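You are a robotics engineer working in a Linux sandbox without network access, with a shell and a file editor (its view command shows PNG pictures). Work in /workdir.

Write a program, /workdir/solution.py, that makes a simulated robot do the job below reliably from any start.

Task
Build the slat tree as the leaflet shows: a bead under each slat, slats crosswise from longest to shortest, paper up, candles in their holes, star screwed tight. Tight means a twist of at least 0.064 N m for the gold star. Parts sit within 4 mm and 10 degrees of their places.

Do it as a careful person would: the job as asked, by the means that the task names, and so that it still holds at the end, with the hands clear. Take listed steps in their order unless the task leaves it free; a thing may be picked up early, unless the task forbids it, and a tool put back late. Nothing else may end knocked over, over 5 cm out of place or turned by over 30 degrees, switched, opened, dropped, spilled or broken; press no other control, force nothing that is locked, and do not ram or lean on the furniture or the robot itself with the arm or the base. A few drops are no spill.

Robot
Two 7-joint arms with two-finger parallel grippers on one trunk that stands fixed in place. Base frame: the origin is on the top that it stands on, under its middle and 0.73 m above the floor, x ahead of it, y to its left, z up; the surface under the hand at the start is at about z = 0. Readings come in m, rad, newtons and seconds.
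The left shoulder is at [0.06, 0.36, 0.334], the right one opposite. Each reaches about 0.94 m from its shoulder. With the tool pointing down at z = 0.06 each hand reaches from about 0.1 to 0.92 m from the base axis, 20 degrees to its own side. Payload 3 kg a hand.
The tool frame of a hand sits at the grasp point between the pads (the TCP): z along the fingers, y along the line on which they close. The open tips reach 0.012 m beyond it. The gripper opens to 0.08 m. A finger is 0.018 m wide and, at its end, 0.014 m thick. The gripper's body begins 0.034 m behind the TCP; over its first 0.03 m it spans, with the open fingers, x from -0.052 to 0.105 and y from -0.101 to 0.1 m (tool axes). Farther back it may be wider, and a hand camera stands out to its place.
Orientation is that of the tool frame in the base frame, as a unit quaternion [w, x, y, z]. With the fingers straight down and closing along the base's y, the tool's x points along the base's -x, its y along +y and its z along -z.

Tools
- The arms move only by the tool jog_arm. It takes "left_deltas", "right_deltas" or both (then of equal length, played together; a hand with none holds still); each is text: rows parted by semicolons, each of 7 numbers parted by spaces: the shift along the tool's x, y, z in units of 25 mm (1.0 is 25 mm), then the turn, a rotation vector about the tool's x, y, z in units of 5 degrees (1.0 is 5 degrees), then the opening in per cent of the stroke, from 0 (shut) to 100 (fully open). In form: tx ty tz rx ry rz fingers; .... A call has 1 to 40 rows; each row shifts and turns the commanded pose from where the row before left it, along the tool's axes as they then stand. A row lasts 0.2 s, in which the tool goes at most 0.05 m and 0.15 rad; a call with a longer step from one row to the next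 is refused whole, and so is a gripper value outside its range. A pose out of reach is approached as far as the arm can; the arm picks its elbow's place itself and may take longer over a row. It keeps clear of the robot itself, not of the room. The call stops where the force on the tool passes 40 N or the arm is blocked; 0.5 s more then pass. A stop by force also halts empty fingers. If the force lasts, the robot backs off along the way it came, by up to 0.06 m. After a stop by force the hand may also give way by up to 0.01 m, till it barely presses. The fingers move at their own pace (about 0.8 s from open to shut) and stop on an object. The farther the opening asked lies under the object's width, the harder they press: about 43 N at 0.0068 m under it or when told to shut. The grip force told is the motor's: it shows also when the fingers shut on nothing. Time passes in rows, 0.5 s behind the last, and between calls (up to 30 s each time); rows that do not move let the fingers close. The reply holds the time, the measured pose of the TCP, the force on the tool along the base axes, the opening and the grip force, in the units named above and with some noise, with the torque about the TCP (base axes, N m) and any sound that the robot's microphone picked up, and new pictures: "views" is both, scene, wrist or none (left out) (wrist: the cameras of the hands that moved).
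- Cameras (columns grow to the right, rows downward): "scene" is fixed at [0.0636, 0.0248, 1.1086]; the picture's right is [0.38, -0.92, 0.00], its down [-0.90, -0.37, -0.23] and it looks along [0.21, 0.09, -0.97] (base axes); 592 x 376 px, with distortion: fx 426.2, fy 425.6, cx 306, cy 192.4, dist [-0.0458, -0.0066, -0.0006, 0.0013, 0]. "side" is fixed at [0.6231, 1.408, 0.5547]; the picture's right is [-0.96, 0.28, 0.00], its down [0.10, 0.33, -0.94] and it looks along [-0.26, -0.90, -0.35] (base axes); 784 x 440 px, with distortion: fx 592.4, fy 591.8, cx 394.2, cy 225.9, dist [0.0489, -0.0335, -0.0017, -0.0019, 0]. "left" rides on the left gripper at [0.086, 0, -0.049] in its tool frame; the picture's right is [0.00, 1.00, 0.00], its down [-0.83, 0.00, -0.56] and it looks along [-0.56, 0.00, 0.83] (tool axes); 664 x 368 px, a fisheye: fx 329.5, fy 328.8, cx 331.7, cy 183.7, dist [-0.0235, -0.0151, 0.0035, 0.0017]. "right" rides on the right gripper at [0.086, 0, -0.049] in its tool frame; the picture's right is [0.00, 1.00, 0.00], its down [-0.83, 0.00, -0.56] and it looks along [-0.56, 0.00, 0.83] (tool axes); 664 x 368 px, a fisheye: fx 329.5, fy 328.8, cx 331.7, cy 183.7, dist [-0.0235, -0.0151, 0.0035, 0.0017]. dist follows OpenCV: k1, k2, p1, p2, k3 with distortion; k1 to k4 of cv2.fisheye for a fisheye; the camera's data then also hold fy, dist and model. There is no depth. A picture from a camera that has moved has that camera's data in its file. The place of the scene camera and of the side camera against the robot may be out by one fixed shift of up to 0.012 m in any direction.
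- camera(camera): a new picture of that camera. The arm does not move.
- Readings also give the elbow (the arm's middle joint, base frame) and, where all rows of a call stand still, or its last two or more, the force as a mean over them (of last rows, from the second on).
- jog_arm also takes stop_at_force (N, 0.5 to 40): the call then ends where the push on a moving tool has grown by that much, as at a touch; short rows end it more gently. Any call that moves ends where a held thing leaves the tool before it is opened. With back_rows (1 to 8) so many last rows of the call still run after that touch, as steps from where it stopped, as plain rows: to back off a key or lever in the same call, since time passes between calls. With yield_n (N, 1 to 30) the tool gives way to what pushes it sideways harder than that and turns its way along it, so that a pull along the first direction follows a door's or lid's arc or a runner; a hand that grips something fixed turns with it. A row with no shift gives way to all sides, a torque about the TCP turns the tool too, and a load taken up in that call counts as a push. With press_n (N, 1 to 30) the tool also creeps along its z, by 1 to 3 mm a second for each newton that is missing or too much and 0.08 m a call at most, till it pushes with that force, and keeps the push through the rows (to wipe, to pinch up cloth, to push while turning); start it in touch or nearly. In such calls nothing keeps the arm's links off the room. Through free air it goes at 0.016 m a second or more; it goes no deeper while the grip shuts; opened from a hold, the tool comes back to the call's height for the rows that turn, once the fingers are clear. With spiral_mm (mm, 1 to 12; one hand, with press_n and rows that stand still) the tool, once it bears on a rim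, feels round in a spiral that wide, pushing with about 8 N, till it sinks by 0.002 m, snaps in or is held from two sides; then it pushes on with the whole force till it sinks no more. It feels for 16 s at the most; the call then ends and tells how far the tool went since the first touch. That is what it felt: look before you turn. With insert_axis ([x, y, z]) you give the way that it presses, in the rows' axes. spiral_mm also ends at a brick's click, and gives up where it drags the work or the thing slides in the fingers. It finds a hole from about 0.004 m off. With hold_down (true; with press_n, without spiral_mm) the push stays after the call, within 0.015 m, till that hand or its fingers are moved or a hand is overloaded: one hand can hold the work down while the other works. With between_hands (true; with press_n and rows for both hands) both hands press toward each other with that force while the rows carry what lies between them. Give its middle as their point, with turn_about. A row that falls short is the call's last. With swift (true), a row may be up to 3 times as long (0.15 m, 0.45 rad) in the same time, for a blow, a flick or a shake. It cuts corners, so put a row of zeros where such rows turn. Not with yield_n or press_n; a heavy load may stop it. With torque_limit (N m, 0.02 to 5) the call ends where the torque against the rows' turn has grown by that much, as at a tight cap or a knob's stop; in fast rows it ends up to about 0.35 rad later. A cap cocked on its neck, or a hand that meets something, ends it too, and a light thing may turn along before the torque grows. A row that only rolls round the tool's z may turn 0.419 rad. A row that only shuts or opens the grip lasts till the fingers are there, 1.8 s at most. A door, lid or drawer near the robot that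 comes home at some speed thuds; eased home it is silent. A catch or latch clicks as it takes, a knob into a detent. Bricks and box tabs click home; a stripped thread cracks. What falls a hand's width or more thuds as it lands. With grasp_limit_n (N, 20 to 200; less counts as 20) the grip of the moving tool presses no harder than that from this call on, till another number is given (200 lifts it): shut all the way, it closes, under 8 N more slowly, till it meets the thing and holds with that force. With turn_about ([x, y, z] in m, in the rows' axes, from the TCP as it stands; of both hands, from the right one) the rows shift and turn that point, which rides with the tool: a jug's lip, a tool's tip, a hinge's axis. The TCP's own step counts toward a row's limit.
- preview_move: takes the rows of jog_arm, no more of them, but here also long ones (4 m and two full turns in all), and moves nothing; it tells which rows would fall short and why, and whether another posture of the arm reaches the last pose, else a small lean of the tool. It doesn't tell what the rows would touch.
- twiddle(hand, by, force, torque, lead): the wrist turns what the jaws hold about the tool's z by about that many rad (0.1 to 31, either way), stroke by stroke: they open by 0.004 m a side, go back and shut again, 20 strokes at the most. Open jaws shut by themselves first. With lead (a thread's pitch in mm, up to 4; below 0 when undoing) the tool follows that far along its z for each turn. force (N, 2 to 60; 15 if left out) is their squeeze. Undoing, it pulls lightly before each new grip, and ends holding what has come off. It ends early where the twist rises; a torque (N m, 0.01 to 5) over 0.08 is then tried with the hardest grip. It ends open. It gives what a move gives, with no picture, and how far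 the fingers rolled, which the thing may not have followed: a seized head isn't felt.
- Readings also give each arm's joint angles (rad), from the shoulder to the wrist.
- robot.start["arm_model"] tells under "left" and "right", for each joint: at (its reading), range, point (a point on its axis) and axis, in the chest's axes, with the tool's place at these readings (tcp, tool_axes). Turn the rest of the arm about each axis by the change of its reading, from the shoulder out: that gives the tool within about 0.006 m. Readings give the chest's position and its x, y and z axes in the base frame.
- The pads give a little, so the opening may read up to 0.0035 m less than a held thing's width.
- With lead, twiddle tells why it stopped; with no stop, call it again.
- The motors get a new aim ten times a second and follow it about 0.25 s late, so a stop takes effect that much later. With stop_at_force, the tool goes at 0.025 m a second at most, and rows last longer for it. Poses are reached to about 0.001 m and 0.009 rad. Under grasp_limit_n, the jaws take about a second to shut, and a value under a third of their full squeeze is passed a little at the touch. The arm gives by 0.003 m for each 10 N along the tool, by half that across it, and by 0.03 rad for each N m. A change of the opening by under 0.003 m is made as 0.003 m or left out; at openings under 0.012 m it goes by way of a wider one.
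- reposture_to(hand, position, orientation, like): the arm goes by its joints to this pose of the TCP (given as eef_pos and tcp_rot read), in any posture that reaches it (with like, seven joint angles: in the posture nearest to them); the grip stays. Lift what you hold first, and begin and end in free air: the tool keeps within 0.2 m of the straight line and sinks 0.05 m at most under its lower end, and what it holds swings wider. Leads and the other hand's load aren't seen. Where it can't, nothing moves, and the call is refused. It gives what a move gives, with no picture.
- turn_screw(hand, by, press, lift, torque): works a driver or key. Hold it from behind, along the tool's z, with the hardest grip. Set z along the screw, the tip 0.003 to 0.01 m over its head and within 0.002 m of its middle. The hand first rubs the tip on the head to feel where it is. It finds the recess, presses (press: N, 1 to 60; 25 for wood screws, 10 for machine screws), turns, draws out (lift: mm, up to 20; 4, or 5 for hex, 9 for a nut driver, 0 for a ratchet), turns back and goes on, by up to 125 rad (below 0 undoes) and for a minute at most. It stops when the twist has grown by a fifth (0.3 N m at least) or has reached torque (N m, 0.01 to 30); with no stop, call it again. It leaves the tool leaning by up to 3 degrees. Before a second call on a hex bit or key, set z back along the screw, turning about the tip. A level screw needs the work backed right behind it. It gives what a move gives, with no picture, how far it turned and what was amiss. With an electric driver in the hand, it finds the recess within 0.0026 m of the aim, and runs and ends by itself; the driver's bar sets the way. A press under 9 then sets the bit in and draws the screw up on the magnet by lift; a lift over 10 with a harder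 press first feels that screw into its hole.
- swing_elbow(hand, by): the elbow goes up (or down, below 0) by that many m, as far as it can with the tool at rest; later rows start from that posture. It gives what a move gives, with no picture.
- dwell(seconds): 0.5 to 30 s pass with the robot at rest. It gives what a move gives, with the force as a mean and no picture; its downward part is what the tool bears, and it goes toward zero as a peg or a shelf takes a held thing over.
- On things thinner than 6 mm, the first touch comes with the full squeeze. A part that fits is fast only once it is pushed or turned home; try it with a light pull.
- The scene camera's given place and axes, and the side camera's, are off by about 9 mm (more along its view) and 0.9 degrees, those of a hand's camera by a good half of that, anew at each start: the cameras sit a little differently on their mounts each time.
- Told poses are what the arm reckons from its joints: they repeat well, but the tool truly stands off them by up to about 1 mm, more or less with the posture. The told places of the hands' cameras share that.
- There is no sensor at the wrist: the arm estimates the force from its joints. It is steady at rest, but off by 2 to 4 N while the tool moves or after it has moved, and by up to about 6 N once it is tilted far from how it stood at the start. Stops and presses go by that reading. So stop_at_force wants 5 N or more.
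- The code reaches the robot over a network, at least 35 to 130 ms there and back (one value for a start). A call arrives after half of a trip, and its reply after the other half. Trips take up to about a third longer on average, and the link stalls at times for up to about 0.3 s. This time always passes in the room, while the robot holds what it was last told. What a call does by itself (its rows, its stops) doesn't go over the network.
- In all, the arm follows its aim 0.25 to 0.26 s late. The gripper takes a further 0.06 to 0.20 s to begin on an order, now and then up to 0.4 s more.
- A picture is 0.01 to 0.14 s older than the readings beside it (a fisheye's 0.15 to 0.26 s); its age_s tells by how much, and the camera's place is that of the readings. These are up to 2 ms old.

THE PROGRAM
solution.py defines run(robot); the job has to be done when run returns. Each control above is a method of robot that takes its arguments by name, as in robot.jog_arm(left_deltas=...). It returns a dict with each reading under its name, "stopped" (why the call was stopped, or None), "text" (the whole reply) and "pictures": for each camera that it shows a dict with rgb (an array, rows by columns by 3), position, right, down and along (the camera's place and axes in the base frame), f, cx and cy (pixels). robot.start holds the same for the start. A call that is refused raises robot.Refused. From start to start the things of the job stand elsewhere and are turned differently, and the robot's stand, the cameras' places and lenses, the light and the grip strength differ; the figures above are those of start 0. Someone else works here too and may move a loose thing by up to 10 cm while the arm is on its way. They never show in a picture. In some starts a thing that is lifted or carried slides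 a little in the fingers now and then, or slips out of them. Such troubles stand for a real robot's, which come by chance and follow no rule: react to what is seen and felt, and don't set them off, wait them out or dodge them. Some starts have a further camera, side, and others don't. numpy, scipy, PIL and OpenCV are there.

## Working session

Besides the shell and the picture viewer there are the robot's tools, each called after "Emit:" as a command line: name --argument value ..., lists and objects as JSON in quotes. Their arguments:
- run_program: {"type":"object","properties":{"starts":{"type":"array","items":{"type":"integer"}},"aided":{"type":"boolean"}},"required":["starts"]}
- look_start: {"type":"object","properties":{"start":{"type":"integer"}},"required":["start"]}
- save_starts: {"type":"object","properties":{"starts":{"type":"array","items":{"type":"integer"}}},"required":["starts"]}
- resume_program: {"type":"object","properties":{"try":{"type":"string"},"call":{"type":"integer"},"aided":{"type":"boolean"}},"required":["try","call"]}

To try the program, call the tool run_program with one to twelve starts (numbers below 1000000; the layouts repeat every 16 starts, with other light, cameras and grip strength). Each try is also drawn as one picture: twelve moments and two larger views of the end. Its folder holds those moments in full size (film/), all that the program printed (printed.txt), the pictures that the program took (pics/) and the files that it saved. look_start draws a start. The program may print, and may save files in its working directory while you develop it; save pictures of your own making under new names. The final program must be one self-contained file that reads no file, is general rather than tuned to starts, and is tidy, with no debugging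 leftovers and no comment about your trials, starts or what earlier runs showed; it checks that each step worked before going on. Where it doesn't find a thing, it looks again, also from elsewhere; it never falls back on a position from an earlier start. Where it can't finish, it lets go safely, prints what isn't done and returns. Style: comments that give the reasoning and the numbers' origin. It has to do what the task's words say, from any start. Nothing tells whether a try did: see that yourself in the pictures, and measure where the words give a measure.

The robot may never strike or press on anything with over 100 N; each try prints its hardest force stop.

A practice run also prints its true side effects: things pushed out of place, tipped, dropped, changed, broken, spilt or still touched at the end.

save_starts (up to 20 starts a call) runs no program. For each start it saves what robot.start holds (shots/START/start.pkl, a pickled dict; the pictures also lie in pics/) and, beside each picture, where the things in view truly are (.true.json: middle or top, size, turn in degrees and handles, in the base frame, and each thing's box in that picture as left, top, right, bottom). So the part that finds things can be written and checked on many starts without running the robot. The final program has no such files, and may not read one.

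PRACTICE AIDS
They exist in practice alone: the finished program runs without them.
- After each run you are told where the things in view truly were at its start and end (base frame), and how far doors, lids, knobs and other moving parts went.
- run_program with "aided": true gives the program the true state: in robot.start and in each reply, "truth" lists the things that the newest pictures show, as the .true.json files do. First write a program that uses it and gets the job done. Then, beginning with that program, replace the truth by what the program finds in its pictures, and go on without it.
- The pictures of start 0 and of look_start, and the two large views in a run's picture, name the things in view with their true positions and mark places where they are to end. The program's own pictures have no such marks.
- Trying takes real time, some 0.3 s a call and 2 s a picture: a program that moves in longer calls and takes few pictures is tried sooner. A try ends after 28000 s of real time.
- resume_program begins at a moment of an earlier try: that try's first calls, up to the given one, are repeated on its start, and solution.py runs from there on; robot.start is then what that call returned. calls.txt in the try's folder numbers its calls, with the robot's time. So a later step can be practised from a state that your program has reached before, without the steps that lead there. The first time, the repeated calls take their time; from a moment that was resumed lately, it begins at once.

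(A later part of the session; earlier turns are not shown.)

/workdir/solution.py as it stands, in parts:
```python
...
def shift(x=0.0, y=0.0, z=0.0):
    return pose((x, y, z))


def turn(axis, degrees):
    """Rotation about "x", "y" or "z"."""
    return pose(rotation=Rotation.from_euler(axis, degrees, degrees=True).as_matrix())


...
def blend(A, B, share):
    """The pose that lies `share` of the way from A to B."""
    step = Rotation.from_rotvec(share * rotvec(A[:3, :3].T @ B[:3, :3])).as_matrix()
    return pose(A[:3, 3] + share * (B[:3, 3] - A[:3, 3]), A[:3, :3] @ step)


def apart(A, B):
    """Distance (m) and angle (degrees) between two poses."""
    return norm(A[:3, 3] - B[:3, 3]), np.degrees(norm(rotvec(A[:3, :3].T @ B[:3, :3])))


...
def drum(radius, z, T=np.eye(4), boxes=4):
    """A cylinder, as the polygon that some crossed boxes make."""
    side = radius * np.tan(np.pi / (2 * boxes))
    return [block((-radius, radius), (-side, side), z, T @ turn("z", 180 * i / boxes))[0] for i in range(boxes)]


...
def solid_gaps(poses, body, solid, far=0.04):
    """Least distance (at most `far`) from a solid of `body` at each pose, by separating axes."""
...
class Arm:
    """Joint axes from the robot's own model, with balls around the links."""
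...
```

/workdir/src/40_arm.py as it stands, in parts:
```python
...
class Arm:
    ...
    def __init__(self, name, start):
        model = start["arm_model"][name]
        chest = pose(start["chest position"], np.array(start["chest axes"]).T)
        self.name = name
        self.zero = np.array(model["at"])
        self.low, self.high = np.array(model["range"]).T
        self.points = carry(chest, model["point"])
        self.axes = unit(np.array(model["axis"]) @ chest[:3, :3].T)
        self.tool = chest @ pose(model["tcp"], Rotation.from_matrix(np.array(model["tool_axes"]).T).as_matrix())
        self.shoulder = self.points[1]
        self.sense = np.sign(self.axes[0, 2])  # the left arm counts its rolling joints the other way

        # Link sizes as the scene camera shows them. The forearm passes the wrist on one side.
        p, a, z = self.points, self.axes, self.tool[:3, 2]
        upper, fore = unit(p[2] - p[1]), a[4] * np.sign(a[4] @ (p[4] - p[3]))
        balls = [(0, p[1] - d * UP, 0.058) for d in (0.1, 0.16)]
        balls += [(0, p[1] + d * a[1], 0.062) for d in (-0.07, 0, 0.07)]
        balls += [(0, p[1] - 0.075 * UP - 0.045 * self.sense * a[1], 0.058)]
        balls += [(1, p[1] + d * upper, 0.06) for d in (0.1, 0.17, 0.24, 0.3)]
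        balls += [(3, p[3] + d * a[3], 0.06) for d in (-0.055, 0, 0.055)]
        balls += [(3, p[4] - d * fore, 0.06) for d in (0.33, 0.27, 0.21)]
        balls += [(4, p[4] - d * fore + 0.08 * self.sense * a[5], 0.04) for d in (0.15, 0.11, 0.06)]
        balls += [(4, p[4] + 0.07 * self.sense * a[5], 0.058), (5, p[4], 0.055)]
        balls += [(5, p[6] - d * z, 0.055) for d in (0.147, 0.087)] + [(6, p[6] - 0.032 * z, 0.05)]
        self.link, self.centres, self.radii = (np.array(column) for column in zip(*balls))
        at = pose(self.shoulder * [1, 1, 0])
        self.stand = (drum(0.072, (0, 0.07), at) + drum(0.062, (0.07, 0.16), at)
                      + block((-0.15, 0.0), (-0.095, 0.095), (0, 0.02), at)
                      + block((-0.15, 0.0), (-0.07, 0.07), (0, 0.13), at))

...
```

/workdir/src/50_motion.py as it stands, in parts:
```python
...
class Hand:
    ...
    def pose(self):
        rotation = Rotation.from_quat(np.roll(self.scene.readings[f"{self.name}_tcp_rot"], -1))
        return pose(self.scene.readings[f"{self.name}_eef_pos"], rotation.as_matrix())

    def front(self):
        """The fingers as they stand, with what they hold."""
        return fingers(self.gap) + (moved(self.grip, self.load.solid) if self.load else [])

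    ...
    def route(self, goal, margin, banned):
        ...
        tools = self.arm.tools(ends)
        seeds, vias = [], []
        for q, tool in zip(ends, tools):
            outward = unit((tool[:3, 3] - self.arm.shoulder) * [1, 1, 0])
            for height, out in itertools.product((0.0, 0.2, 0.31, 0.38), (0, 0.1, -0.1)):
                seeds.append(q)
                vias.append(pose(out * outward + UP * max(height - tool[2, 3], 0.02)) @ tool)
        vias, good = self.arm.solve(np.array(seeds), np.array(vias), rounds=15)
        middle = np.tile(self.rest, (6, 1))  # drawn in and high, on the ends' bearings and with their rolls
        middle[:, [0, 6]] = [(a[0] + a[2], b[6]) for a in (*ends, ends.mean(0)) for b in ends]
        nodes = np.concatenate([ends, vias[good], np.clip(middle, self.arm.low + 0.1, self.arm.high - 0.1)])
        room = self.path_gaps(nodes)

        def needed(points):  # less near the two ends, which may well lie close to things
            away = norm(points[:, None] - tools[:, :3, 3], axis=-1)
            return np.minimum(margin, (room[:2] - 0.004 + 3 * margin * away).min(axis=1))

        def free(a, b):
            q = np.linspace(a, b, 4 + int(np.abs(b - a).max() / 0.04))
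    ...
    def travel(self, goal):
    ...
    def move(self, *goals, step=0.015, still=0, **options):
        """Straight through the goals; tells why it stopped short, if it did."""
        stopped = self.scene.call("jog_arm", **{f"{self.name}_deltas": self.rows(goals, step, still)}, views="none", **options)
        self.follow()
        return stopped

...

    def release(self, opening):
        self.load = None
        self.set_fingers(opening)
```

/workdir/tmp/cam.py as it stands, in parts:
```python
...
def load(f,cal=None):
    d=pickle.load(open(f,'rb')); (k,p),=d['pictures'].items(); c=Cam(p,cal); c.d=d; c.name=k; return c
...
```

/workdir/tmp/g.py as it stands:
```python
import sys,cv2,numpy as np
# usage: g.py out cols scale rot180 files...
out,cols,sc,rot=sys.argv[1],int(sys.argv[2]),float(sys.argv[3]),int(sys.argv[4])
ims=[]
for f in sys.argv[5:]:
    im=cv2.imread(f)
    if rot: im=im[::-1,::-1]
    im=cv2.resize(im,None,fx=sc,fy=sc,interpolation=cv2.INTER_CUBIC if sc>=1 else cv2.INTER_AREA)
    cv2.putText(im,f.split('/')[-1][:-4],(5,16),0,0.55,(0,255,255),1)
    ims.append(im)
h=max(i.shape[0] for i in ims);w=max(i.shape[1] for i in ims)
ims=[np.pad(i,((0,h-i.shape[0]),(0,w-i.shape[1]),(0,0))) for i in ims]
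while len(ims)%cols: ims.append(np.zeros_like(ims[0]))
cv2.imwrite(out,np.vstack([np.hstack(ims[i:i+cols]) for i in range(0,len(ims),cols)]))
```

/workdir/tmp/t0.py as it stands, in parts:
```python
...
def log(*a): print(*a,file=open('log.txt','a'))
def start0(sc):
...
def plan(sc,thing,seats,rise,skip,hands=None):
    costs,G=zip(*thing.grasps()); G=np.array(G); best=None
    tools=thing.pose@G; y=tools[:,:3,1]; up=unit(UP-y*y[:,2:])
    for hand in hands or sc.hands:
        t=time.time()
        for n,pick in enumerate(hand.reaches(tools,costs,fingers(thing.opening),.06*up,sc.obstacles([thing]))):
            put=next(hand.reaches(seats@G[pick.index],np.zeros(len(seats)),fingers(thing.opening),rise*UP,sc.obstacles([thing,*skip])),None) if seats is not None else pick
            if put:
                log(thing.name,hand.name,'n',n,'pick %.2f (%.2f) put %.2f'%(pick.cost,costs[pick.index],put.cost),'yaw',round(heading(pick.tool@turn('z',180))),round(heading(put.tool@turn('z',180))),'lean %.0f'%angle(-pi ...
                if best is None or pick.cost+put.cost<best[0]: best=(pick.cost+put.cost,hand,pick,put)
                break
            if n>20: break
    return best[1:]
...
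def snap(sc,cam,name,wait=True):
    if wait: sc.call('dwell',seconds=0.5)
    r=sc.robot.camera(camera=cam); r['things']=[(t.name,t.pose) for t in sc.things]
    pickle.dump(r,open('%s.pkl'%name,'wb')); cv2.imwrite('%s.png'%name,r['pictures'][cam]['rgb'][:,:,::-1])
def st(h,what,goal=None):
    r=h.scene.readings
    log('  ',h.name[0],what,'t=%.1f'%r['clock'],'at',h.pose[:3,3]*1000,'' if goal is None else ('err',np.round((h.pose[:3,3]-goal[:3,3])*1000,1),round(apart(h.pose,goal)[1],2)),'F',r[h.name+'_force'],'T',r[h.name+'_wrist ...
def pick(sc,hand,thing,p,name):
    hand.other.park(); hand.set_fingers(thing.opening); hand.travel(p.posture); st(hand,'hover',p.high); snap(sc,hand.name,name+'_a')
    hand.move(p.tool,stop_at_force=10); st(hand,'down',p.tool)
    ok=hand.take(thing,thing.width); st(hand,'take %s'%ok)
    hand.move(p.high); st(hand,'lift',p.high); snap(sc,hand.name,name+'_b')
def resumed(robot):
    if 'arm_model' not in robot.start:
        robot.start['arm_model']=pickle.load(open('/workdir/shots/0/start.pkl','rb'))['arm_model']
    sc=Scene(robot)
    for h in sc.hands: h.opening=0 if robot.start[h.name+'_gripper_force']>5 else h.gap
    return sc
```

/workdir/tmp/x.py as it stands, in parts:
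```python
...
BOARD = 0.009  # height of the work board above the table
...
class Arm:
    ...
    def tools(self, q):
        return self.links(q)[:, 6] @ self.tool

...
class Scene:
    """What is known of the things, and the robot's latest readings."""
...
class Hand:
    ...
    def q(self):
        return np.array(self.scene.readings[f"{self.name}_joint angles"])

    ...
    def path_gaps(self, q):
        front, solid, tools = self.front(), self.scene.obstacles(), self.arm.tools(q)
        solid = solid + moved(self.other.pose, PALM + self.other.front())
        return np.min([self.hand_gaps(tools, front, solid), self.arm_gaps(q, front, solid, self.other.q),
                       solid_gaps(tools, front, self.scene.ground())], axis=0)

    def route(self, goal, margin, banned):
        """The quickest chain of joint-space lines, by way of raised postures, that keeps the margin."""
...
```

```bash
cd /workdir && python3 - <<'E'
s=open('src/40_arm.py').read()
s=s.replace("""        self.stand = (drum(0.072, (0, 0.07), at) + drum(0.062, (0.07, 0.16), at)
""","""        # Felt with a slat's end: from 40 mm up the column is wider than it looks.
        self.stand = (drum(0.072, (0, 0.04), at) + drum(0.089, (0.038, 0.2), at @ shift(0.011), boxes=8)
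""")
open('src/40_arm.py','w').write(s)
s=open('src/50_motion.py').read()
s=s.replace("""    def release(self""","""    def lift(self, high):
        \"\"\"Toward `high`, as far as what the hand holds stays clear of the arm's column.\"\"\"
        line = np.array([blend(self.pose, high, share) for share in np.linspace(0.2, 1, 9)])
        clear = np.minimum.accumulate(solid_gaps(line, self.front(), self.arm.stand) > 0.008)
        self.move(line[max(clear.sum() - 1, 0)])

    def release(self""")
open('src/50_motion.py','w').write(s)
s=open('tmp/t0.py').read()
s=s.replace("hand.move(p.high); st(hand,'lift'","hand.lift(p.high); st(hand,'lift'").replace("if n>20: break","if n>60: break")
s=s.replace("'' if goal is None else ('err',np.round((h.pose[:3,3]-goal[:3,3])*1000,1),round(apart(h.pose,goal)[1],2))","'' if goal is None else 'err %s %.2f'%(np.round((h.pose[:3,3]-goal[:3,3])*1000,1),apart(h.pose,goal)[1])").replace("r['stopped'] or ''","(r['stopped'] or '')[:70]")
open('tmp/t0.py','w').write(s)
E
cat > tmp/t1.py <<'E'
def run(robot):
    sc=resumed(robot); foot,rack,beads,slats,candles,star=start0(sc)
    L,R=sc.hands
    beads[0].pose=foot.pose@shift(0,0,.0435); beads[1].pose=foot.pose@shift(0,0,.0705); slats[0].pose=foot.pose@shift(0,0,.057)@turn('z',90)
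    for k in range(1,6):
        for thing,seats,z in ((beads[k],[turn('z',a) for a in range(0,360,30)],.0435),(slats[k],[turn('z',a+90*(k+1)) for a in (0,180)],.057)):
            name=('b' if thing is beads[k] else 's')+str(k)
            if name=='b1': continue
            low=max(.18,z+.027*k+.003)
            hand,p,put=plan(sc,thing,np.array([foot.pose@shift(0,0,low)@s for s in seats]),.245-low,[foot])
            pick(sc,hand,thing,p,name)
            hand.travel(put.posture); st(hand,'over',put.high)
            if name[0]=='s': hand.move(put.high@shift(0,.045,0))
            snap(sc,hand.name,name+'_c')
            hand.move(shift(0,0,-.02)@put.high)
            hand.move(put.tool,stop_at_force=6); st(hand,'thread',put.tool)
            hand.release(thing.opening); st(hand,'release')
            thing.pose=foot.pose@shift(0,0,z+.027*k)@turn('z',90*(k+1))
            hand.move(put.high); snap(sc,hand.name,name+'_d')
    log('built')
E
cat src/*.py tmp/t0.py tmp/t1.py > solution.py; sed -n 78,90p runs/008_start0/calls.txt | tr '\n' ';'
```

```text
78 116.6 s reposture_to;79 117.7 s dwell;80 117.7 s camera;81 118.7 s jog_arm;82 121.1 s jog_arm;83 122.1 s jog_arm;84 123.7 s jog_arm;85 124.8 s dwell;86 124.8 s camera;87 128.5 s reposture_to;88 130.1 s jog_arm;89 132.7 s reposture_to;90 133.7 s dwell;
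```

Emit:
resume_program --try "008_start0" --call 86

```text
start 0: the program crashed; ended at 321 s after 133 calls; force stops 0; side effects: none; picture: runs/012_start0/film.png
truly, at the start (base frame, m): red spacer bead middle [0.317, 0.059, 0.017], turned -56.0 degrees; longest tree slat middle [0.374, 0.5, 0.015], turned -90.0 degrees; red spacer bead middle [0.173, 0.044, 0.012], turned 54.0 degrees; extra long tree slat middle [0.173, 0.491, 0.013], turned 82.0 degrees; red spacer bead middle [0.389, 0.136, 0.017], turned 84.0 degrees; long tree slat middle [0.439, 0.49, 0.015], turned -90.0 degrees; red spacer bead middle [0.175, 0.149, 0.013], turned -88.0 degrees; medium tree slat middle [0.322, 0.551, 0.015], turned -97.0 degrees; red spacer bead middle [0.25, -0.069, 0.017], turned -70.0 degrees; short tree slat middle [0.265, -0.199, 0.015], turned 127.0 degrees; red spacer bead middle [0.48, 0.111, 0.017], turned -25.0 degrees; shortest tree slat middle [0.53, 0.531, 0.015], turned 132.0 degrees; wooden peg candle middle [0.404, 0.07, 0.034], turned -90.0 degrees; wooden peg candle middle [0.404, 0.028, 0.034], turned -90.0 degrees; wooden peg candle middle [0.404, -0.014, 0.034], turned -90.0 degrees; wooden peg candle middle [0.404, -0.056, 0.034], turned -90.0 degrees
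truly, at the end (base frame, m): red spacer bead middle [0.36, 0.23, 0.079], turned -87.0 degrees; longest tree slat middle [0.359, 0.23, 0.066], turned -90.0 degrees; red spacer bead middle [0.36, 0.229, 0.16], turned -41.0 degrees; extra long tree slat middle [0.359, 0.23, 0.093], turned 1.0 degrees; red spacer bead middle [0.358, 0.23, 0.052], turned 85.0 degrees; long tree slat middle [0.359, 0.23, 0.119], turned 90.0 degrees; red spacer bead middle [0.358, 0.23, 0.133], turned -87.0 degrees; medium tree slat middle [0.359, 0.23, 0.146], turned 180.0 degrees; red spacer bead middle [0.25, -0.069, 0.017], turned -70.0 degrees; short tree slat middle [0.265, -0.199, 0.015], turned 127.0 degrees; red spacer bead middle [0.359, 0.23, 0.106], turned 6.0 degrees; shortest tree slat middle [0.53, 0.531, 0.015], turned 132.0 degrees; wooden peg candle middle [0.404, 0.07, 0.034], turned -90.0 degrees; wooden peg candle middle [0.404, 0.028, 0.034], turned -90.0 degrees; wooden peg candle middle [0.404, -0.014, 0.034], turned -90.0 degrees; wooden peg candle middle [0.404, -0.056, 0.034], turned -90.0 degrees
Traceback (most recent call last):
  File "solution.py", line 676, in run
    pick(sc,hand,thing,p,name)
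    ~~~~^^^^^^^^^^^^^^^^^^^^^^
  File "solution.py", line 656, in pick
    hand.other.park(); hand.set_fingers(thing.opening); hand.travel(p.posture); st(hand,'hover',p.high); snap(sc,hand.name,name+'_a')
                                                        ~~~~~~~~~~~^^^^^^^^^^^
  File "solution.py", line 565, in travel
    raise Trouble(f"no free way for the {self.name} arm")
<run_path>.Trouble: no free way for the left arm
```

```bash
cd /workdir && grep -v -e hover -e ' over' -e ' lift' runs/012_start0/log.txt | cut -c1-190
```

```text
200 mm slat left n 0 pick 5.44 (2.67) put 0.90 yaw 71 0 lean 42 [-1.1588 -0.03   -0.0634  2.9589  0.3869  0.9208 -0.2223] 0.3s
   l down t=137.0 at [173.2 507.8  23.2] err [ 0.2 -0.2 -0. ] 0.18 F [0.4, -1.7, 1.0] T [0.11, -0.06, 0.19] gap 0.0444  
   l take True t=138.1 at [173.1 507.5  23.1]  F [0.5, -1.7, 0.5] T [0.05, -0.07, 0.18] gap 0.0292  
   l thread t=152.2 at [375.7 229.8 198.8] err [-0.9  0.1 -0.7] 0.43 F [-1.2, -1.1, 2.3] T [-0.15, 0.18, 0.11] gap 0.0292  
   l release t=153.2 at [376.7 230.3 198.9]  F [2.0, -1.7, 2.2] T [-0.12, 0.15, 0.02] gap 0.0444  
bead left n 0 pick 4.87 (0.00) put 1.28 yaw -30 -30 lean 0 [ 0.9673  0.3396 -0.3902  2.4171  0.311   0.4268 -0.211 ] 0.2s
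bead right n 0 pick 4.59 (0.00) put 0.81 yaw -30 0 lean 0 [0.8395 0.6032 0.     1.8955 0.     0.6429 1.3631] 0.2s
   r down t=169.8 at [482.4 110.7  22.3] err [ 0.7  0.7 -0.2] 0.25 F [0.7, 0.9, 0.7] T [-0.03, -0.05, 0.04] gap 0.044  
   r take True t=171.3 at [482.5 110.2  22.2]  F [0.6, 1.0, 0.6] T [-0.07, 0.02, 0.0] gap 0.0291  
   r thread t=182.2 at [361.6 229.6 195. ] err [-0.2 -0.1  0. ] 0.16 F [1.2, 0.2, -0.4] T [0.09, 0.11, 0.14] gap 0.0291  
   r release t=183.9 at [361.  230.5 194.8]  F [1.3, -0.6, -0.3] T [0.16, 0.12, 0.17] gap 0.044  
170 mm slat left n 0 pick 1.07 (0.00) put 1.53 yaw 90 -90 lean 0 [-0.7202  0.157   0.3321  2.7055 -0.1782  0.2918  1.3496] 0.4s
   l down t=202.5 at [439.9 498.1  22.5] err [0.9 0.1 0. ] 0.23 F [0.7, -0.6, 0.7] T [0.07, 0.15, 0.12] gap 0.0444  
   l take True t=204.0 at [440.  498.1  22.5]  F [0.5, -0.6, 1.1] T [-0.04, 0.12, 0.09] gap 0.0292  
   l thread t=218.8 at [359.2 221.5 196.4] err [-0.6 -0.2 -0.1] 0.23 F [0.3, -0.8, 0.5] T [0.07, 0.14, 0.08] gap 0.0292  
   l release t=220.0 at [359.3 221.5 196.3]  F [0.3, -0.8, 0.8] T [0.08, 0.15, 0.09] gap 0.0444  
bead left n 0 pick 7.15 (3.60) put 0.72 yaw -11 -45 lean 18 [ 0.6126 -0.1126  0.4908  2.9936  0.37    0.5663  0.5368] 0.3s
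bead right n 0 pick 4.41 (3.00) put 0.83 yaw 0 0 lean 16 [0.8462 0.4433 0.4424 2.2603 0.1505 0.5683 1.128 ] 0.4s
   r down t=240.0 at [173.1 148.9  20. ] err [ 0.3 -0.1  0.3] 0.31 F [1.2, -0.6, 0.6] T [0.08, 0.0, -0.04] gap 0.044  
   r take True t=241.0 at [172.9 148.8  19.7]  F [1.2, -0.7, 0.6] T [0.1, -0.01, -0.04] gap 0.0289  
   r thread t=252.3 at [360.6 229.6 195.6] err [-0.6 -0.1 -0.5] 0.56 F [2.5, -0.2, -0.3] T [0.02, 0.34, 0.03] gap 0.0291  
   r release t=253.3 at [360.6 229.5 195.5]  F [2.6, 0.0, 0.3] T [0.05, 0.3, 0.07] gap 0.044  
140 mm slat left n 0 pick 1.66 (0.00) put 1.45 yaw 83 0 lean 0 [-0.648   0.0067  0.0005  2.9346  0.0001  0.2001  0.8009] 0.4s
   l down t=269.3 at [322.5 558.8  22.2] err [-0.5 -0.1 -0.3] 0.13 F [1.1, -0.9, 1.2] T [-0.08, 0.3, 0.09] gap 0.0444  
   l take True t=270.5 at [322.6 558.8  22.3]  F [1.0, -0.8, 1.2] T [-0.05, 0.28, 0.11] gap 0.0292  
   l thread t=283.3 at [367.7 230.5 196.4] err [-0.1  0.8 -0.1] 0.16 F [-0.8, -1.7, 0.7] T [0.14, 0.29, 0.02] gap 0.0292  
   l release t=284.3 at [368.5 230.5 196.4]  F [0.9, -0.5, 0.8] T [0.06, 0.2, -0.06] gap 0.0444  
bead left n 0 pick 4.41 (1.60) put 1.13 yaw -165 -165 lean 11 [ 1.0221  0.046   0.0471  2.8897 -1.1522  0.1417 -0.6869] 0.2s
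bead right n 0 pick 4.18 (1.60) put 0.83 yaw 165 75 lean 11 [ 1.1759  0.1804  0.051   2.6826 -0.809   0.2192 -0.882 ] 0.2s
   r down t=300.7 at [170.5  43.4  19.4] err [ 0.1 -0.4  0.1] 0.07 F [0.4, -0.9, 1.6] T [0.15, 0.08, 0.04] gap 0.044  
   r take True t=301.8 at [170.4  43.5  19.3]  F [0.4, -1.1, 1.9] T [0.13, 0.08, 0.03] gap 0.0287  
   r thread t=313.3 at [359.3 228.4 196.7] err [-0.3 -0.7  0.1] 0.34 F [2.0, -1.2, 1.6] T [-0.01, 0.21, 0.13] gap 0.0287  
   r release t=314.3 at [359.3 228.4 196.6]  F [2.1, -1.4, 1.4] T [0.03, 0.21, 0.15] gap 0.0437  
110 mm slat left n 0 pick 1.22 (0.00) put 1.91 yaw 127 -90 lean 0 [ 0.8878  0.5352  0.3284  2.0656 -0.3022  0.5856 -2.6397] 0.4s
110 mm slat right n 0 pick 4.18 (2.00) put 1.49 yaw -53 90 lean 30 [ 0.4584 -0.0931 -0.0032  2.9845  1.0128  0.6167  0.4339] 0.2s
```

```bash
cd /workdir && tail -8 runs/012_start0/calls.txt | tr '\n' ';'; cat > tmp/dbg.py <<'E'
class R: 
    start=pickle.load(open('/workdir/shots/0/start.pkl','rb'))
def log(*a): print(*a)
sc=Scene(R); foot,rack,beads,slats,candles,star=start0(sc)
for k in range(4):
    beads[k].pose=foot.pose@shift(0,0,.0435+.027*k)
    slats[k].pose=foot.pose@shift(0,0,.057+.027*k)@turn('z',90*(k+1))
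def put(h,q):
    T=h.arm.tools(q[None])[0]; sc.readings=dict(sc.readings); sc.readings.update({h.name+'_joint angles':q,h.name+'_eef_pos':T[:3,3],h.name+'_tcp_rot':np.roll(Rotation.from_matrix(T[:3,:3]).as_quat(),1)})
L,Rr=sc.hands
put(L,L.rest); put(Rr,Rr.rest)
goal=np.array([ 0.8878 , 0.5352 , 0.3284 , 2.0656, -0.3022 , 0.5856 ,-2.6397])
t=time.time()
for m in (.035,.02,.008): print(L.route(goal,m,[]),time.time()-t)
print(L.rest,L.path_gaps(np.array([L.rest,goal])))
E
cat src/*.py tmp/t0.py tmp/dbg.py > tmp/x.py; python3 tmp/x.py
```

```text
212 310.9 s jog_arm;213 313.3 s jog_arm;214 314.3 s jog_arm;215 315.9 s jog_arm;216 316.9 s dwell;217 317.0 s camera;218 320.1 s reposture_to;219 320.9 s jog_arm;None 0.24900102615356445
None 0.49567127227783203
None 0.7631385326385498
[-2.2389 -0.2407  0.      2.1085 -0.0001  1.2736 -0.0049] [0.037 0.037]
```

```bash
cd /workdir && python3 - <<'E'
s=open('src/50_motion.py').read()
a=s.index("        middle = np.tile(self.rest, (6, 1))"); b=s.index("        nodes = np.concatenate([ends")
s=s[:a]+"""        between = np.linspace(*ends, 7)
        middle = np.tile(self.rest, (21, 1))  # high up, on bearings between the ends', with their rolls or one between
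        middle[:, [0, 6]] = [(q[0] + q[2], roll) for q in between for roll in (q[6], *ends[:, 6])]
"""+s[b:]
open('src/50_motion.py','w').write(s)
E
cat src/*.py tmp/t0.py tmp/dbg.py > tmp/x.py; python3 tmp/x.py
cat > tmp/t1.py <<'E'
def built(sc,n):
    foot,rack,beads,slats,candles,star=w=start0(sc)
    foot.pose=shift(.3592,.2297,BOARD)
    for k in range(6):
        if 2*k<n: beads[k].pose=foot.pose@shift(0,0,.0435+.027*k)
        if 2*k+1<n: slats[k].pose=foot.pose@shift(0,0,.057+.027*k)@turn('z',90*(k+1))
    return w
def run(robot):
    sc=resumed(robot); foot,rack,beads,slats,candles,star=built(sc,9)
    L,R=sc.hands
    for k in range(4,6):
        for thing,seats,z in ((beads[k],[turn('z',a) for a in range(0,360,30)],.0435),(slats[k],[turn('z',a+90*(k+1)) for a in (0,180)],.057)):
            name=('b' if thing is beads[k] else 's')+str(k)
            if name=='b4': continue
            low=max(.18,z+.027*k+.003)
            hand,p,put=plan(sc,thing,np.array([foot.pose@shift(0,0,low)@s for s in seats]),.245-low,[foot])
            pick(sc,hand,thing,p,name)
            hand.travel(put.posture); st(hand,'over',put.high)
            if name[0]=='s': hand.move(put.high@shift(0,.045,0))
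            snap(sc,hand.name,name+'_c')
            hand.move(shift(0,0,-.02)@put.high)
            hand.move(put.tool,stop_at_force=6); st(hand,'thread',put.tool)
            hand.release(thing.opening); st(hand,'release')
            thing.pose=foot.pose@shift(0,0,z+.027*k)@turn('z',90*(k+1))
            hand.move(put.high); snap(sc,hand.name,name+'_d')
    log('built')
    c=candles[0]; s=slats[0]; seat=s.pose@shift(s.sockets[0],0,.006)
    hand,p,put=plan(sc,c,np.array([seat@turn('z',a) for a in range(0,360,15)]),.04,[],[R])
    pick(sc,hand,c,p,'c0')
    hand.travel(put.posture); snap(sc,hand.name,'c0_c')
    for i,z in enumerate((.02,.008,.003)):
        hand.move(shift(0,0,z)@put.tool); st(hand,'z',shift(0,0,z)@put.tool); snap(sc,hand.name,'c0_e%d'%i)
    pickle.dump((put.tool,hand.grip),open('put.pkl','wb'))
E
cat src/*.py tmp/t0.py tmp/t1.py > solution.py
```

```text
[[-1.0872 -0.2407  0.      2.1085 -0.0001  1.2736 -0.8832]
 [ 0.0645 -0.2407  0.      2.1085 -0.0001  1.2736 -1.7614]
 [ 0.7986  0.2752  0.3946  2.4354 -0.2364  0.4623 -2.6745]
 [ 0.8878  0.5352  0.3284  2.0656 -0.3022  0.5856 -2.6397]] 0.4014115333557129
[[-1.0872 -0.2407  0.      2.1085 -0.0001  1.2736 -0.8832]
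 [ 0.0645 -0.2407  0.      2.1085 -0.0001  1.2736 -1.7614]
 [ 0.8878  0.5352  0.3284  2.0656 -0.3022  0.5856 -2.6397]] 0.5978069305419922
[[-1.0872 -0.2407  0.      2.1085 -0.0001  1.2736 -0.8832]
 [ 0.0645 -0.2407  0.      2.1085 -0.0001  1.2736 -1.7614]
 [ 0.8878  0.5352  0.3284  2.0656 -0.3022  0.5856 -2.6397]] 0.8058903217315674
[-2.2389 -0.2407  0.      2.1085 -0.0001  1.2736 -0.0049] [0.037 0.037]
```

Emit:
resume_program --try "012_start0" --call 219

```text
start 0: the program ran to its end; ended at 447 s after 90 calls; force stops 0; side effects: st candle0 is still touched; picture: runs/013_start0/film.png
truly, at the start (base frame, m): red spacer bead middle [0.317, 0.059, 0.017], turned -56.0 degrees; longest tree slat middle [0.374, 0.5, 0.015], turned -90.0 degrees; red spacer bead middle [0.173, 0.044, 0.012], turned 54.0 degrees; extra long tree slat middle [0.173, 0.491, 0.013], turned 82.0 degrees; red spacer bead middle [0.389, 0.136, 0.017], turned 84.0 degrees; long tree slat middle [0.439, 0.49, 0.015], turned -90.0 degrees; red spacer bead middle [0.175, 0.149, 0.013], turned -88.0 degrees; medium tree slat middle [0.322, 0.551, 0.015], turned -97.0 degrees; red spacer bead middle [0.25, -0.069, 0.017], turned -70.0 degrees; short tree slat middle [0.265, -0.199, 0.015], turned 127.0 degrees; red spacer bead middle [0.48, 0.111, 0.017], turned -25.0 degrees; shortest tree slat middle [0.53, 0.531, 0.015], turned 132.0 degrees; wooden peg candle middle [0.404, 0.07, 0.034], turned -90.0 degrees; wooden peg candle middle [0.404, 0.028, 0.034], turned -90.0 degrees; wooden peg candle middle [0.404, -0.014, 0.034], turned -90.0 degrees; wooden peg candle middle [0.404, -0.056, 0.034], turned -90.0 degrees
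truly, at the end (base frame, m): red spacer bead middle [0.36, 0.23, 0.079], turned -87.0 degrees; longest tree slat middle [0.359, 0.23, 0.066], turned -90.0 degrees; red spacer bead middle [0.36, 0.23, 0.16], turned -39.0 degrees; extra long tree slat middle [0.359, 0.23, 0.093], turned 0.0 degrees; long tree slat middle [0.359, 0.23, 0.119], turned 90.0 degrees; red spacer bead middle [0.359, 0.23, 0.133], turned -81.0 degrees; medium tree slat middle [0.359, 0.23, 0.146], turned -180.0 degrees; red spacer bead middle [0.359, 0.231, 0.187], turned -100.0 degrees; short tree slat middle [0.359, 0.23, 0.173], turned -90.0 degrees; red spacer bead middle [0.358, 0.23, 0.106], turned 5.0 degrees; shortest tree slat middle [0.359, 0.23, 0.2], turned 180.0 degrees; wooden peg candle middle [0.359, 0.131, 0.097], turned -60.0 degrees; wooden peg candle middle [0.404, 0.028, 0.034], turned -90.0 degrees; wooden peg candle middle [0.404, -0.014, 0.034], turned -90.0 degrees; wooden peg candle middle [0.404, -0.056, 0.034], turned -90.0 degrees; wooden peg candle middle [0.404, -0.098, 0.034], turned -90.0 degrees
```

```bash
cd /workdir && grep -v -e hover -e ' over' -e ' lift' runs/013_start0/log.txt | cut -c1-190; tail -3 runs/013_start0/calls.txt;  python3 tmp/g.py tmp/a.png 3 0.9 0 runs/013_start0/{s4_d,b5_d,s5_d,c0_a,c0_b,c0_c,c0_e0,c0_e1,c0_e2}.png
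```

```text
110 mm slat left n 0 pick 1.22 (0.00) put 1.92 yaw 127 -90 lean 0 [ 0.8878  0.5352  0.3284  2.0656 -0.3022  0.5856 -2.6397] 0.4s
110 mm slat right n 0 pick 4.18 (2.00) put 1.56 yaw -53 90 lean 30 [ 0.4584 -0.0931 -0.0032  2.9845  1.0128  0.6167  0.4339] 0.2s
   l down t=336.3 at [ 260.9 -192.8   22.3] err [ 0.7 -0.2 -0.2] 0.23 F [0.4, -1.1, 0.1] T [0.25, 0.1, -0.08] gap 0.0444  
   l take True t=337.5 at [ 260.8 -192.8   22. ]  F [0.5, -0.8, 0.1] T [0.26, 0.1, -0.08] gap 0.0292  
   l thread t=350.4 at [359.  222.2 196.1] err [-0.2  0.5 -0.4] 0.23 F [0.8, -0.5, 1.5] T [-0.01, 0.16, 0.07] gap 0.0292  
   l release t=351.4 at [359.  222.3 196.3]  F [1.7, -0.8, 0.7] T [0.0, 0.23, 0.07] gap 0.0444  
bead left n 0 pick 1.10 (0.00) put 2.85 yaw -105 -105 lean 0 [ 0.7049  0.3015  0.4047  2.4828 -0.3072  0.397  -0.4549] 0.5s
bead right n 0 pick 1.30 (0.00) put 2.35 yaw 45 15 lean 0 [ 0.4807  0.051   0.4818  2.874  -0.107   0.2236  0.281 ] 0.4s
   r down t=368.7 at [251.4 -67.3  22.1] err [-0.   0.3 -0.4] 0.12 F [1.1, -0.5, 1.2] T [0.07, 0.08, 0.07] gap 0.0437  
   r take True t=370.4 at [251.5 -67.3  22.2]  F [1.1, -0.3, 1.1] T [0.06, 0.08, 0.07] gap 0.0287  
   r thread t=381.2 at [361.4 230.4 196.5] err [0.3 0.2 0. ] 0.24 F [1.0, -1.1, 1.6] T [0.13, 0.08, 0.04] gap 0.0287  
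   r release t=382.1 at [361.4 230.4 196.7]  F [0.7, -0.4, 1.6] T [0.1, 0.0, -0.02] gap 0.0439  
80 mm slat left n 0 pick 1.21 (0.00) put 2.51 yaw -48 0 lean 0 [-0.6079  0.3469  0.249   2.3785 -0.2008  0.4336 -1.0285] 0.3s
   l down t=400.8 at [535.2 525.1  22.4] err [-0.2  0.  -0.1] 0.10 F [0.8, -0.7, 0.9] T [0.05, 0.2, -0.04] gap 0.0444  
   l take True t=402.0 at [535.1 525.2  22.4]  F [0.4, -0.7, 1.2] T [0.03, 0.17, -0.03] gap 0.0292  
   l thread t=414.8 at [366.7 230.1 211.2] err [-0.5  0.4 -0.3] 0.26 F [0.8, -1.3, 0.2] T [0.11, 0.22, 0.22] gap 0.0292  
   l release t=415.9 at [366.7 230.1 211.2]  F [1.2, -1.7, -0.2] T [0.13, 0.19, 0.2] gap 0.0444  
built
candle right n 0 pick 2.00 (0.00) put 2.79 yaw 60 90 lean 22 [ 0.6934  0.3634  0.2006  2.4527  0.0859 -0.0464 -0.2661] 0.2s
   r down t=433.6 at [402.7  68.2  45.1] err [-0.4 -0.2 -0. ] 0.35 F [0.6, -0.1, -0.5] T [0.05, 0.01, 0.01] gap 0.0218  
   r take True t=434.8 at [402.8  68.3  45.8]  F [0.7, 0.2, -0.4] T [-0.04, 0.03, 0.0] gap 0.0099  
   r z t=441.4 at [359.8 127.7 127.6] err [ 0.6 -0.1 -0. ] 0.16 F [2.2, -0.4, 0.0] T [0.11, 0.3, 0.06] gap 0.0099  
   r z t=443.4 at [358.9 127.5 115.9] err [-0.3 -0.3  0.3] 0.16 F [1.5, 0.5, 0.4] T [-0.04, 0.15, 0.03] gap 0.0099  
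   r z t=445.3 at [358.4 128.8 109.9] err [-0.8  1.  -0.7] 0.34 F [1.8, 0.2, 0.2] T [0.07, 0.15, 0.05] gap 0.0099  
307 445.3 s jog_arm
308 446.4 s dwell
309 446.5 s camera
```

View /workdir/tmp/a.png

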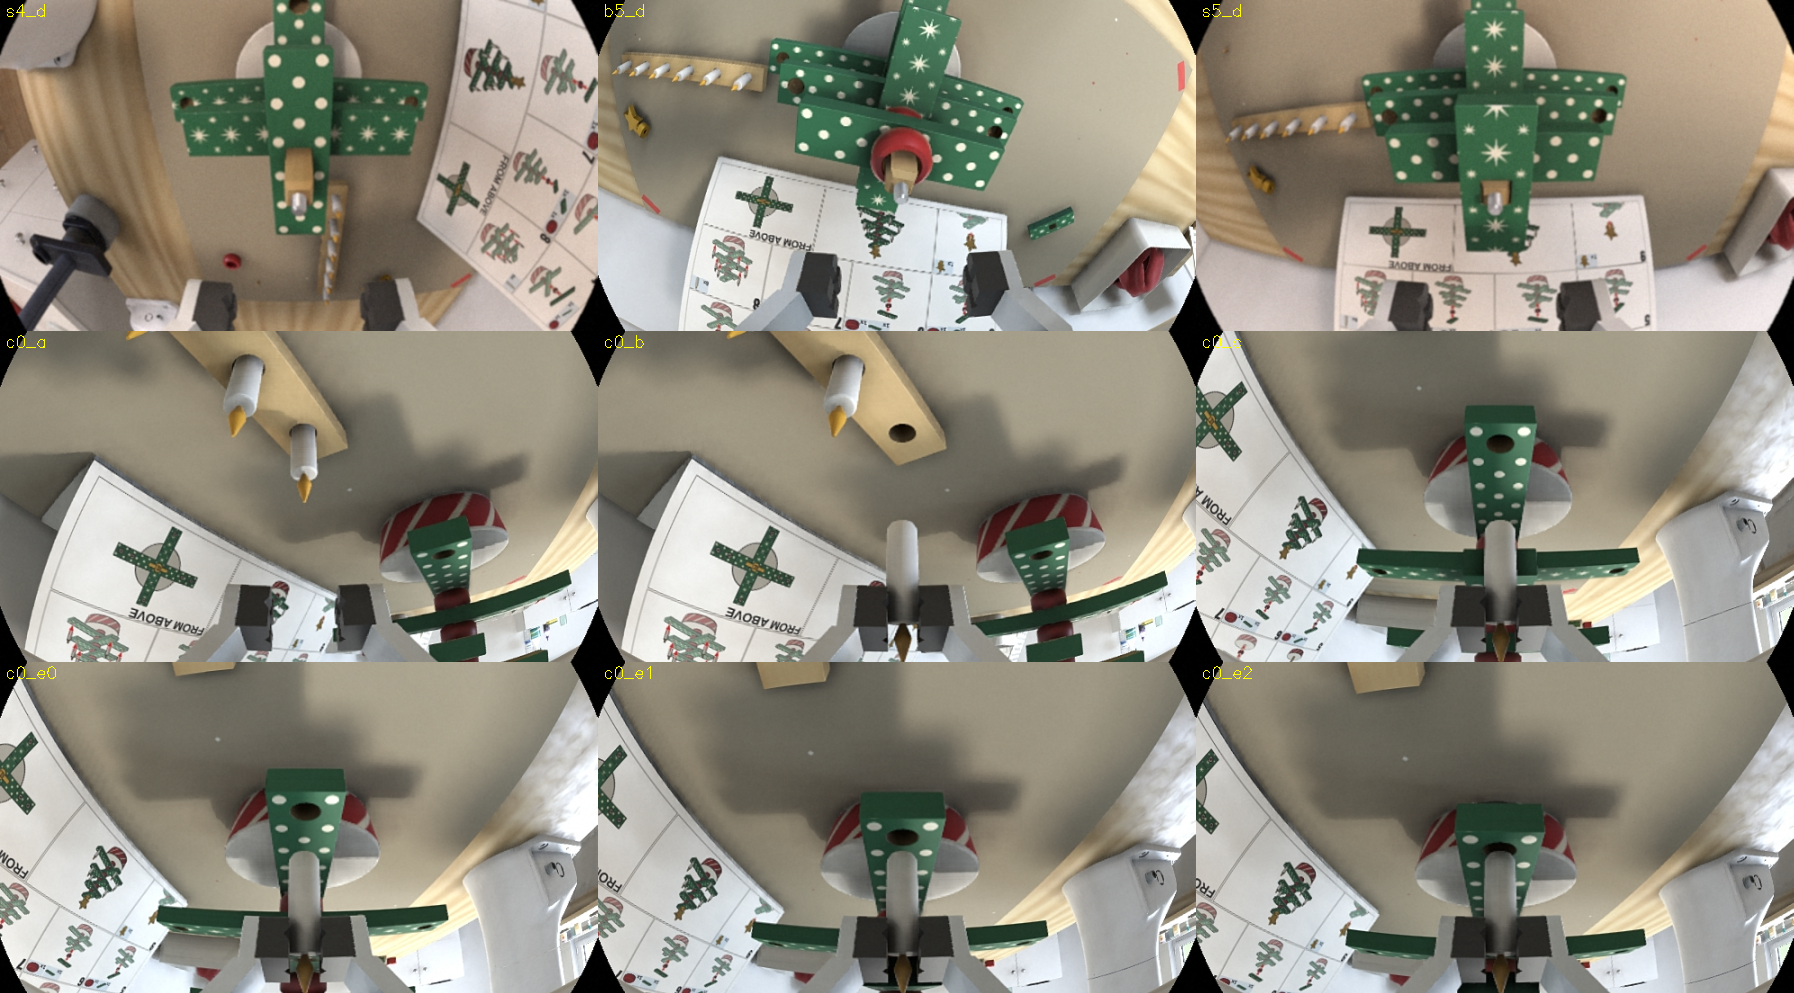

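```bash
cd /workdir
python3 - <<'E'
s=open('tmp/t1.py').read()
open('tmp/t0.py','a').write(s[:s.index('def run')])
E
cat > tmp/t1.py <<'E'
def run(robot):
    sc=resumed(robot); foot,rack,beads,slats,candles,star=built(sc,12)
    L,R=sc.hands
    T,g=pickle.load(open('/workdir/runs/013_start0/put.pkl','rb'))
    R.move(shift(0,0,.008)@T)
    for i,z in enumerate((.002,-.002,-.005,-.008,-.011,-.014)):
        R.move(shift(0,0,z)@T,still=3); st(R,'z %.0f'%(z*1000),shift(0,0,z)@T); snap(sc,'right','i%d'%i,False)
    R.move(shift(0,0,.008)@T)
    for i,(dx,dy) in enumerate([(1,0),(-1,0),(0,1),(0,-1),(2,0),(-2,0),(0,2),(0,-2)]):
        A=shift(dx/1000,dy/1000)@T
        R.move(shift(0,0,.008)@A); R.move(shift(0,0,.002)@A); st(R,'pre %d %d'%(dx,dy),shift(0,0,.002)@T); snap(sc,'right','j%da'%i)
        R.move(shift(0,0,-.004)@A,step=.002,still=3); st(R,'  in ',shift(0,0,-.004)@T); snap(sc,'right','j%db'%i,False)
        R.move(shift(0,0,.008)@A)
E
cat src/*.py tmp/t0.py tmp/t1.py > solution.py
```

```text
(no output)
```

Emit:
resume_program --try "013_start0" --call 309

```text
start 0: the program ran to its end; ended at 502 s after 70 calls; force stops 0; side effects: st candle0 is still touched; picture: runs/014_start0/film.png
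truly, at the start (base frame, m): red spacer bead middle [0.317, 0.059, 0.017], turned -56.0 degrees; longest tree slat middle [0.374, 0.5, 0.015], turned -90.0 degrees; red spacer bead middle [0.173, 0.044, 0.012], turned 54.0 degrees; extra long tree slat middle [0.173, 0.491, 0.013], turned 82.0 degrees; red spacer bead middle [0.389, 0.136, 0.017], turned 84.0 degrees; long tree slat middle [0.439, 0.49, 0.015], turned -90.0 degrees; red spacer bead middle [0.175, 0.149, 0.013], turned -88.0 degrees; medium tree slat middle [0.322, 0.551, 0.015], turned -97.0 degrees; red spacer bead middle [0.25, -0.069, 0.017], turned -70.0 degrees; short tree slat middle [0.265, -0.199, 0.015], turned 127.0 degrees; red spacer bead middle [0.48, 0.111, 0.017], turned -25.0 degrees; shortest tree slat middle [0.53, 0.531, 0.015], turned 132.0 degrees; wooden peg candle middle [0.404, 0.07, 0.034], turned -90.0 degrees; wooden peg candle middle [0.404, 0.028, 0.034], turned -90.0 degrees; wooden peg candle middle [0.404, -0.014, 0.034], turned -90.0 degrees; wooden peg candle middle [0.404, -0.056, 0.034], turned -90.0 degrees
truly, at the end (base frame, m): red spacer bead middle [0.36, 0.231, 0.081], turned -87.0 degrees; longest tree slat middle [0.359, 0.23, 0.067], turned -90.0 degrees; red spacer bead middle [0.359, 0.23, 0.161], turned -39.0 degrees; extra long tree slat middle [0.359, 0.23, 0.094], turned 0.0 degrees; long tree slat middle [0.359, 0.23, 0.121], turned 90.0 degrees; red spacer bead middle [0.359, 0.231, 0.134], turned -82.0 degrees; medium tree slat middle [0.359, 0.23, 0.148], turned 180.0 degrees; red spacer bead middle [0.359, 0.23, 0.188], turned -100.0 degrees; short tree slat middle [0.359, 0.23, 0.175], turned -90.0 degrees; red spacer bead middle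 [0.358, 0.231, 0.108], turned 5.0 degrees; shortest tree slat middle [0.359, 0.23, 0.202], turned 180.0 degrees; wooden peg candle middle [0.36, 0.128, 0.102], turned -61.0 degrees; wooden peg candle middle [0.404, 0.028, 0.034], turned -90.0 degrees; wooden peg candle middle [0.404, -0.014, 0.034], turned -90.0 degrees; wooden peg candle middle [0.404, -0.056, 0.034], turned -90.0 degrees; wooden peg candle middle [0.404, -0.098, 0.034], turned -90.0 degrees
```

```bash
cd /workdir && cut -c1-150 runs/014_start0/log.txt; python3 - <<'E'
import cv2,numpy as np
fs=['i%d'%i for i in range(6)]+[None,None]+['j%d%s'%(i,a) for a in 'ab' for i in range(8)]
ims=[]
for f in fs:
    im=cv2.imread('runs/014_start0/%s.png'%f)[140:290,280:400] if f else np.zeros((150,120,3),np.uint8)
    im=cv2.resize(im,None,fx=1.9,fy=1.9,interpolation=cv2.INTER_CUBIC); cv2.putText(im,f or '',(3,14),0,.5,(0,255,255)); ims.append(im)
cv2.imwrite('tmp/a.png',np.vstack([np.hstack(ims[i:i+8]) for i in range(0,24,8)]))
E
```

```text
   r z 2 t=448.6 at [360.  128.7 110.4] err [0.8 0.9 0.8] 0.08 F [1.2, 0.0, 1.3] T [0.04, 0.11, 0.05] gap 0.0099  
   r z -2 t=450.3 at [358.8 126.7 105.4] err [-0.4 -1.1 -0.2] 0.31 F [1.9, -0.3, 1.5] T [0.1, 0.15, 0.08] gap 0.0099  
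   r z -5 t=451.8 at [359.6 127.2 102.4] err [ 0.4 -0.6 -0.2] 0.48 F [2.0, -2.8, 1.7] T [-0.13, 0.15, 0.12] gap 0.0099  
   r z -8 t=453.3 at [359.1 128.  100.4] err [-0.1  0.2  0.8] 0.40 F [1.4, -2.0, 1.9] T [-0.13, 0.19, 0.09] gap 0.0099  
   r z -11 t=454.8 at [359.1 128.6  97.2] err [-0.1  0.8  0.6] 0.33 F [1.6, -1.2, 2.6] T [-0.18, 0.15, 0.06] gap 0.0099  
   r z -14 t=456.2 at [358.9 128.6  93.4] err [-0.3  0.8 -0.2] 0.55 F [1.0, 0.6, 3.9] T [-0.1, 0.21, 0.09] gap 0.0099  
   r pre 1 0 t=458.9 at [360.3 127.4 111.1] err [ 1.1 -0.4  1.5] 0.29 F [1.5, 2.6, -0.2] T [-0.09, 0.24, 0.24] gap 0.0099  
   r   in  t=462.0 at [360.9 127.2 104.1] err [ 1.7 -0.6  0.5] 0.51 F [2.2, 0.7, 1.2] T [-0.13, 0.21, 0.23] gap 0.0099  
   r pre -1 0 t=464.9 at [358.6 128.1 110. ] err [-0.6  0.3  0.4] 0.46 F [3.1, -0.3, 0.3] T [0.06, 0.23, 0.05] gap 0.0099  
   r   in  t=468.0 at [358.1 127.8 104. ] err [-1.1 -0.   0.4] 0.40 F [2.0, 0.1, 1.9] T [-0.01, 0.19, 0.03] gap 0.0099  
   r pre 0 1 t=470.7 at [359.5 129.4 110. ] err [0.3 1.6 0.4] 0.16 F [1.0, 1.0, 0.9] T [-0.12, -0.02, -0.03] gap 0.0099  
   r   in  t=473.8 at [359.1 129.5 103.3] err [-0.1  1.7 -0.3] 0.10 F [0.7, 0.4, 2.3] T [-0.13, -0.09, 0.03] gap 0.0099  
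   r pre 0 -1 t=476.2 at [358.7 127.  109.3] err [-0.5 -0.8 -0.3] 0.31 F [1.2, 0.7, 1.3] T [-0.1, 0.0, 0.03] gap 0.0099  
   r   in  t=479.2 at [359.  127.3 103.5] err [-0.2 -0.5 -0.1] 0.50 F [1.0, 0.9, 2.6] T [-0.17, -0.01, 0.1] gap 0.0099  
   r pre 2 0 t=481.6 at [360.9 127.5 109.5] err [ 1.7 -0.3 -0.1] 0.26 F [-0.2, 0.2, 1.7] T [0.01, -0.05, -0.03] gap 0.0099  
   r   in  t=484.8 at [361.2 127.8 103.4] err [ 2.  -0.  -0.2] 0.16 F [0.6, 1.1, 1.2] T [-0.08, -0.04, 0.02] gap 0.0099  
   r pre -2 0 t=487.2 at [357.7 127.8 108.6] err [-1.5 -0.  -1. ] 0.16 F [1.0, 0.1, 0.3] T [0.01, 0.09, 0.02] gap 0.0099  
   r   in  t=490.2 at [356.8 127.2 103.9] err [-2.4 -0.6  0.3] 0.16 F [1.1, 0.1, 1.5] T [0.01, 0.11, 0.1] gap 0.0099  
   r pre 0 2 t=492.6 at [358.8 129.5 109.4] err [-0.4  1.7 -0.2] 0.32 F [0.3, -0.7, 1.0] T [0.02, 0.01, 0.01] gap 0.0099  
   r   in  t=495.6 at [359.4 129.8 104. ] err [0.2 2.  0.4] 0.29 F [1.0, -0.9, 1.5] T [0.07, 0.1, 0.01] gap 0.0099  
   r pre 0 -2 t=498.0 at [359.4 126.3 110.2] err [ 0.2 -1.5  0.6] 0.39 F [1.8, -0.4, 1.1] T [-0.03, 0.15, 0.09] gap 0.0099  
   r   in  t=501.2 at [358.9 126.2 103.8] err [-0.3 -1.6  0.2] 0.10 F [1.7, 2.8, 1.1] T [-0.07, 0.12, 0.04] gap 0.0099  
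```

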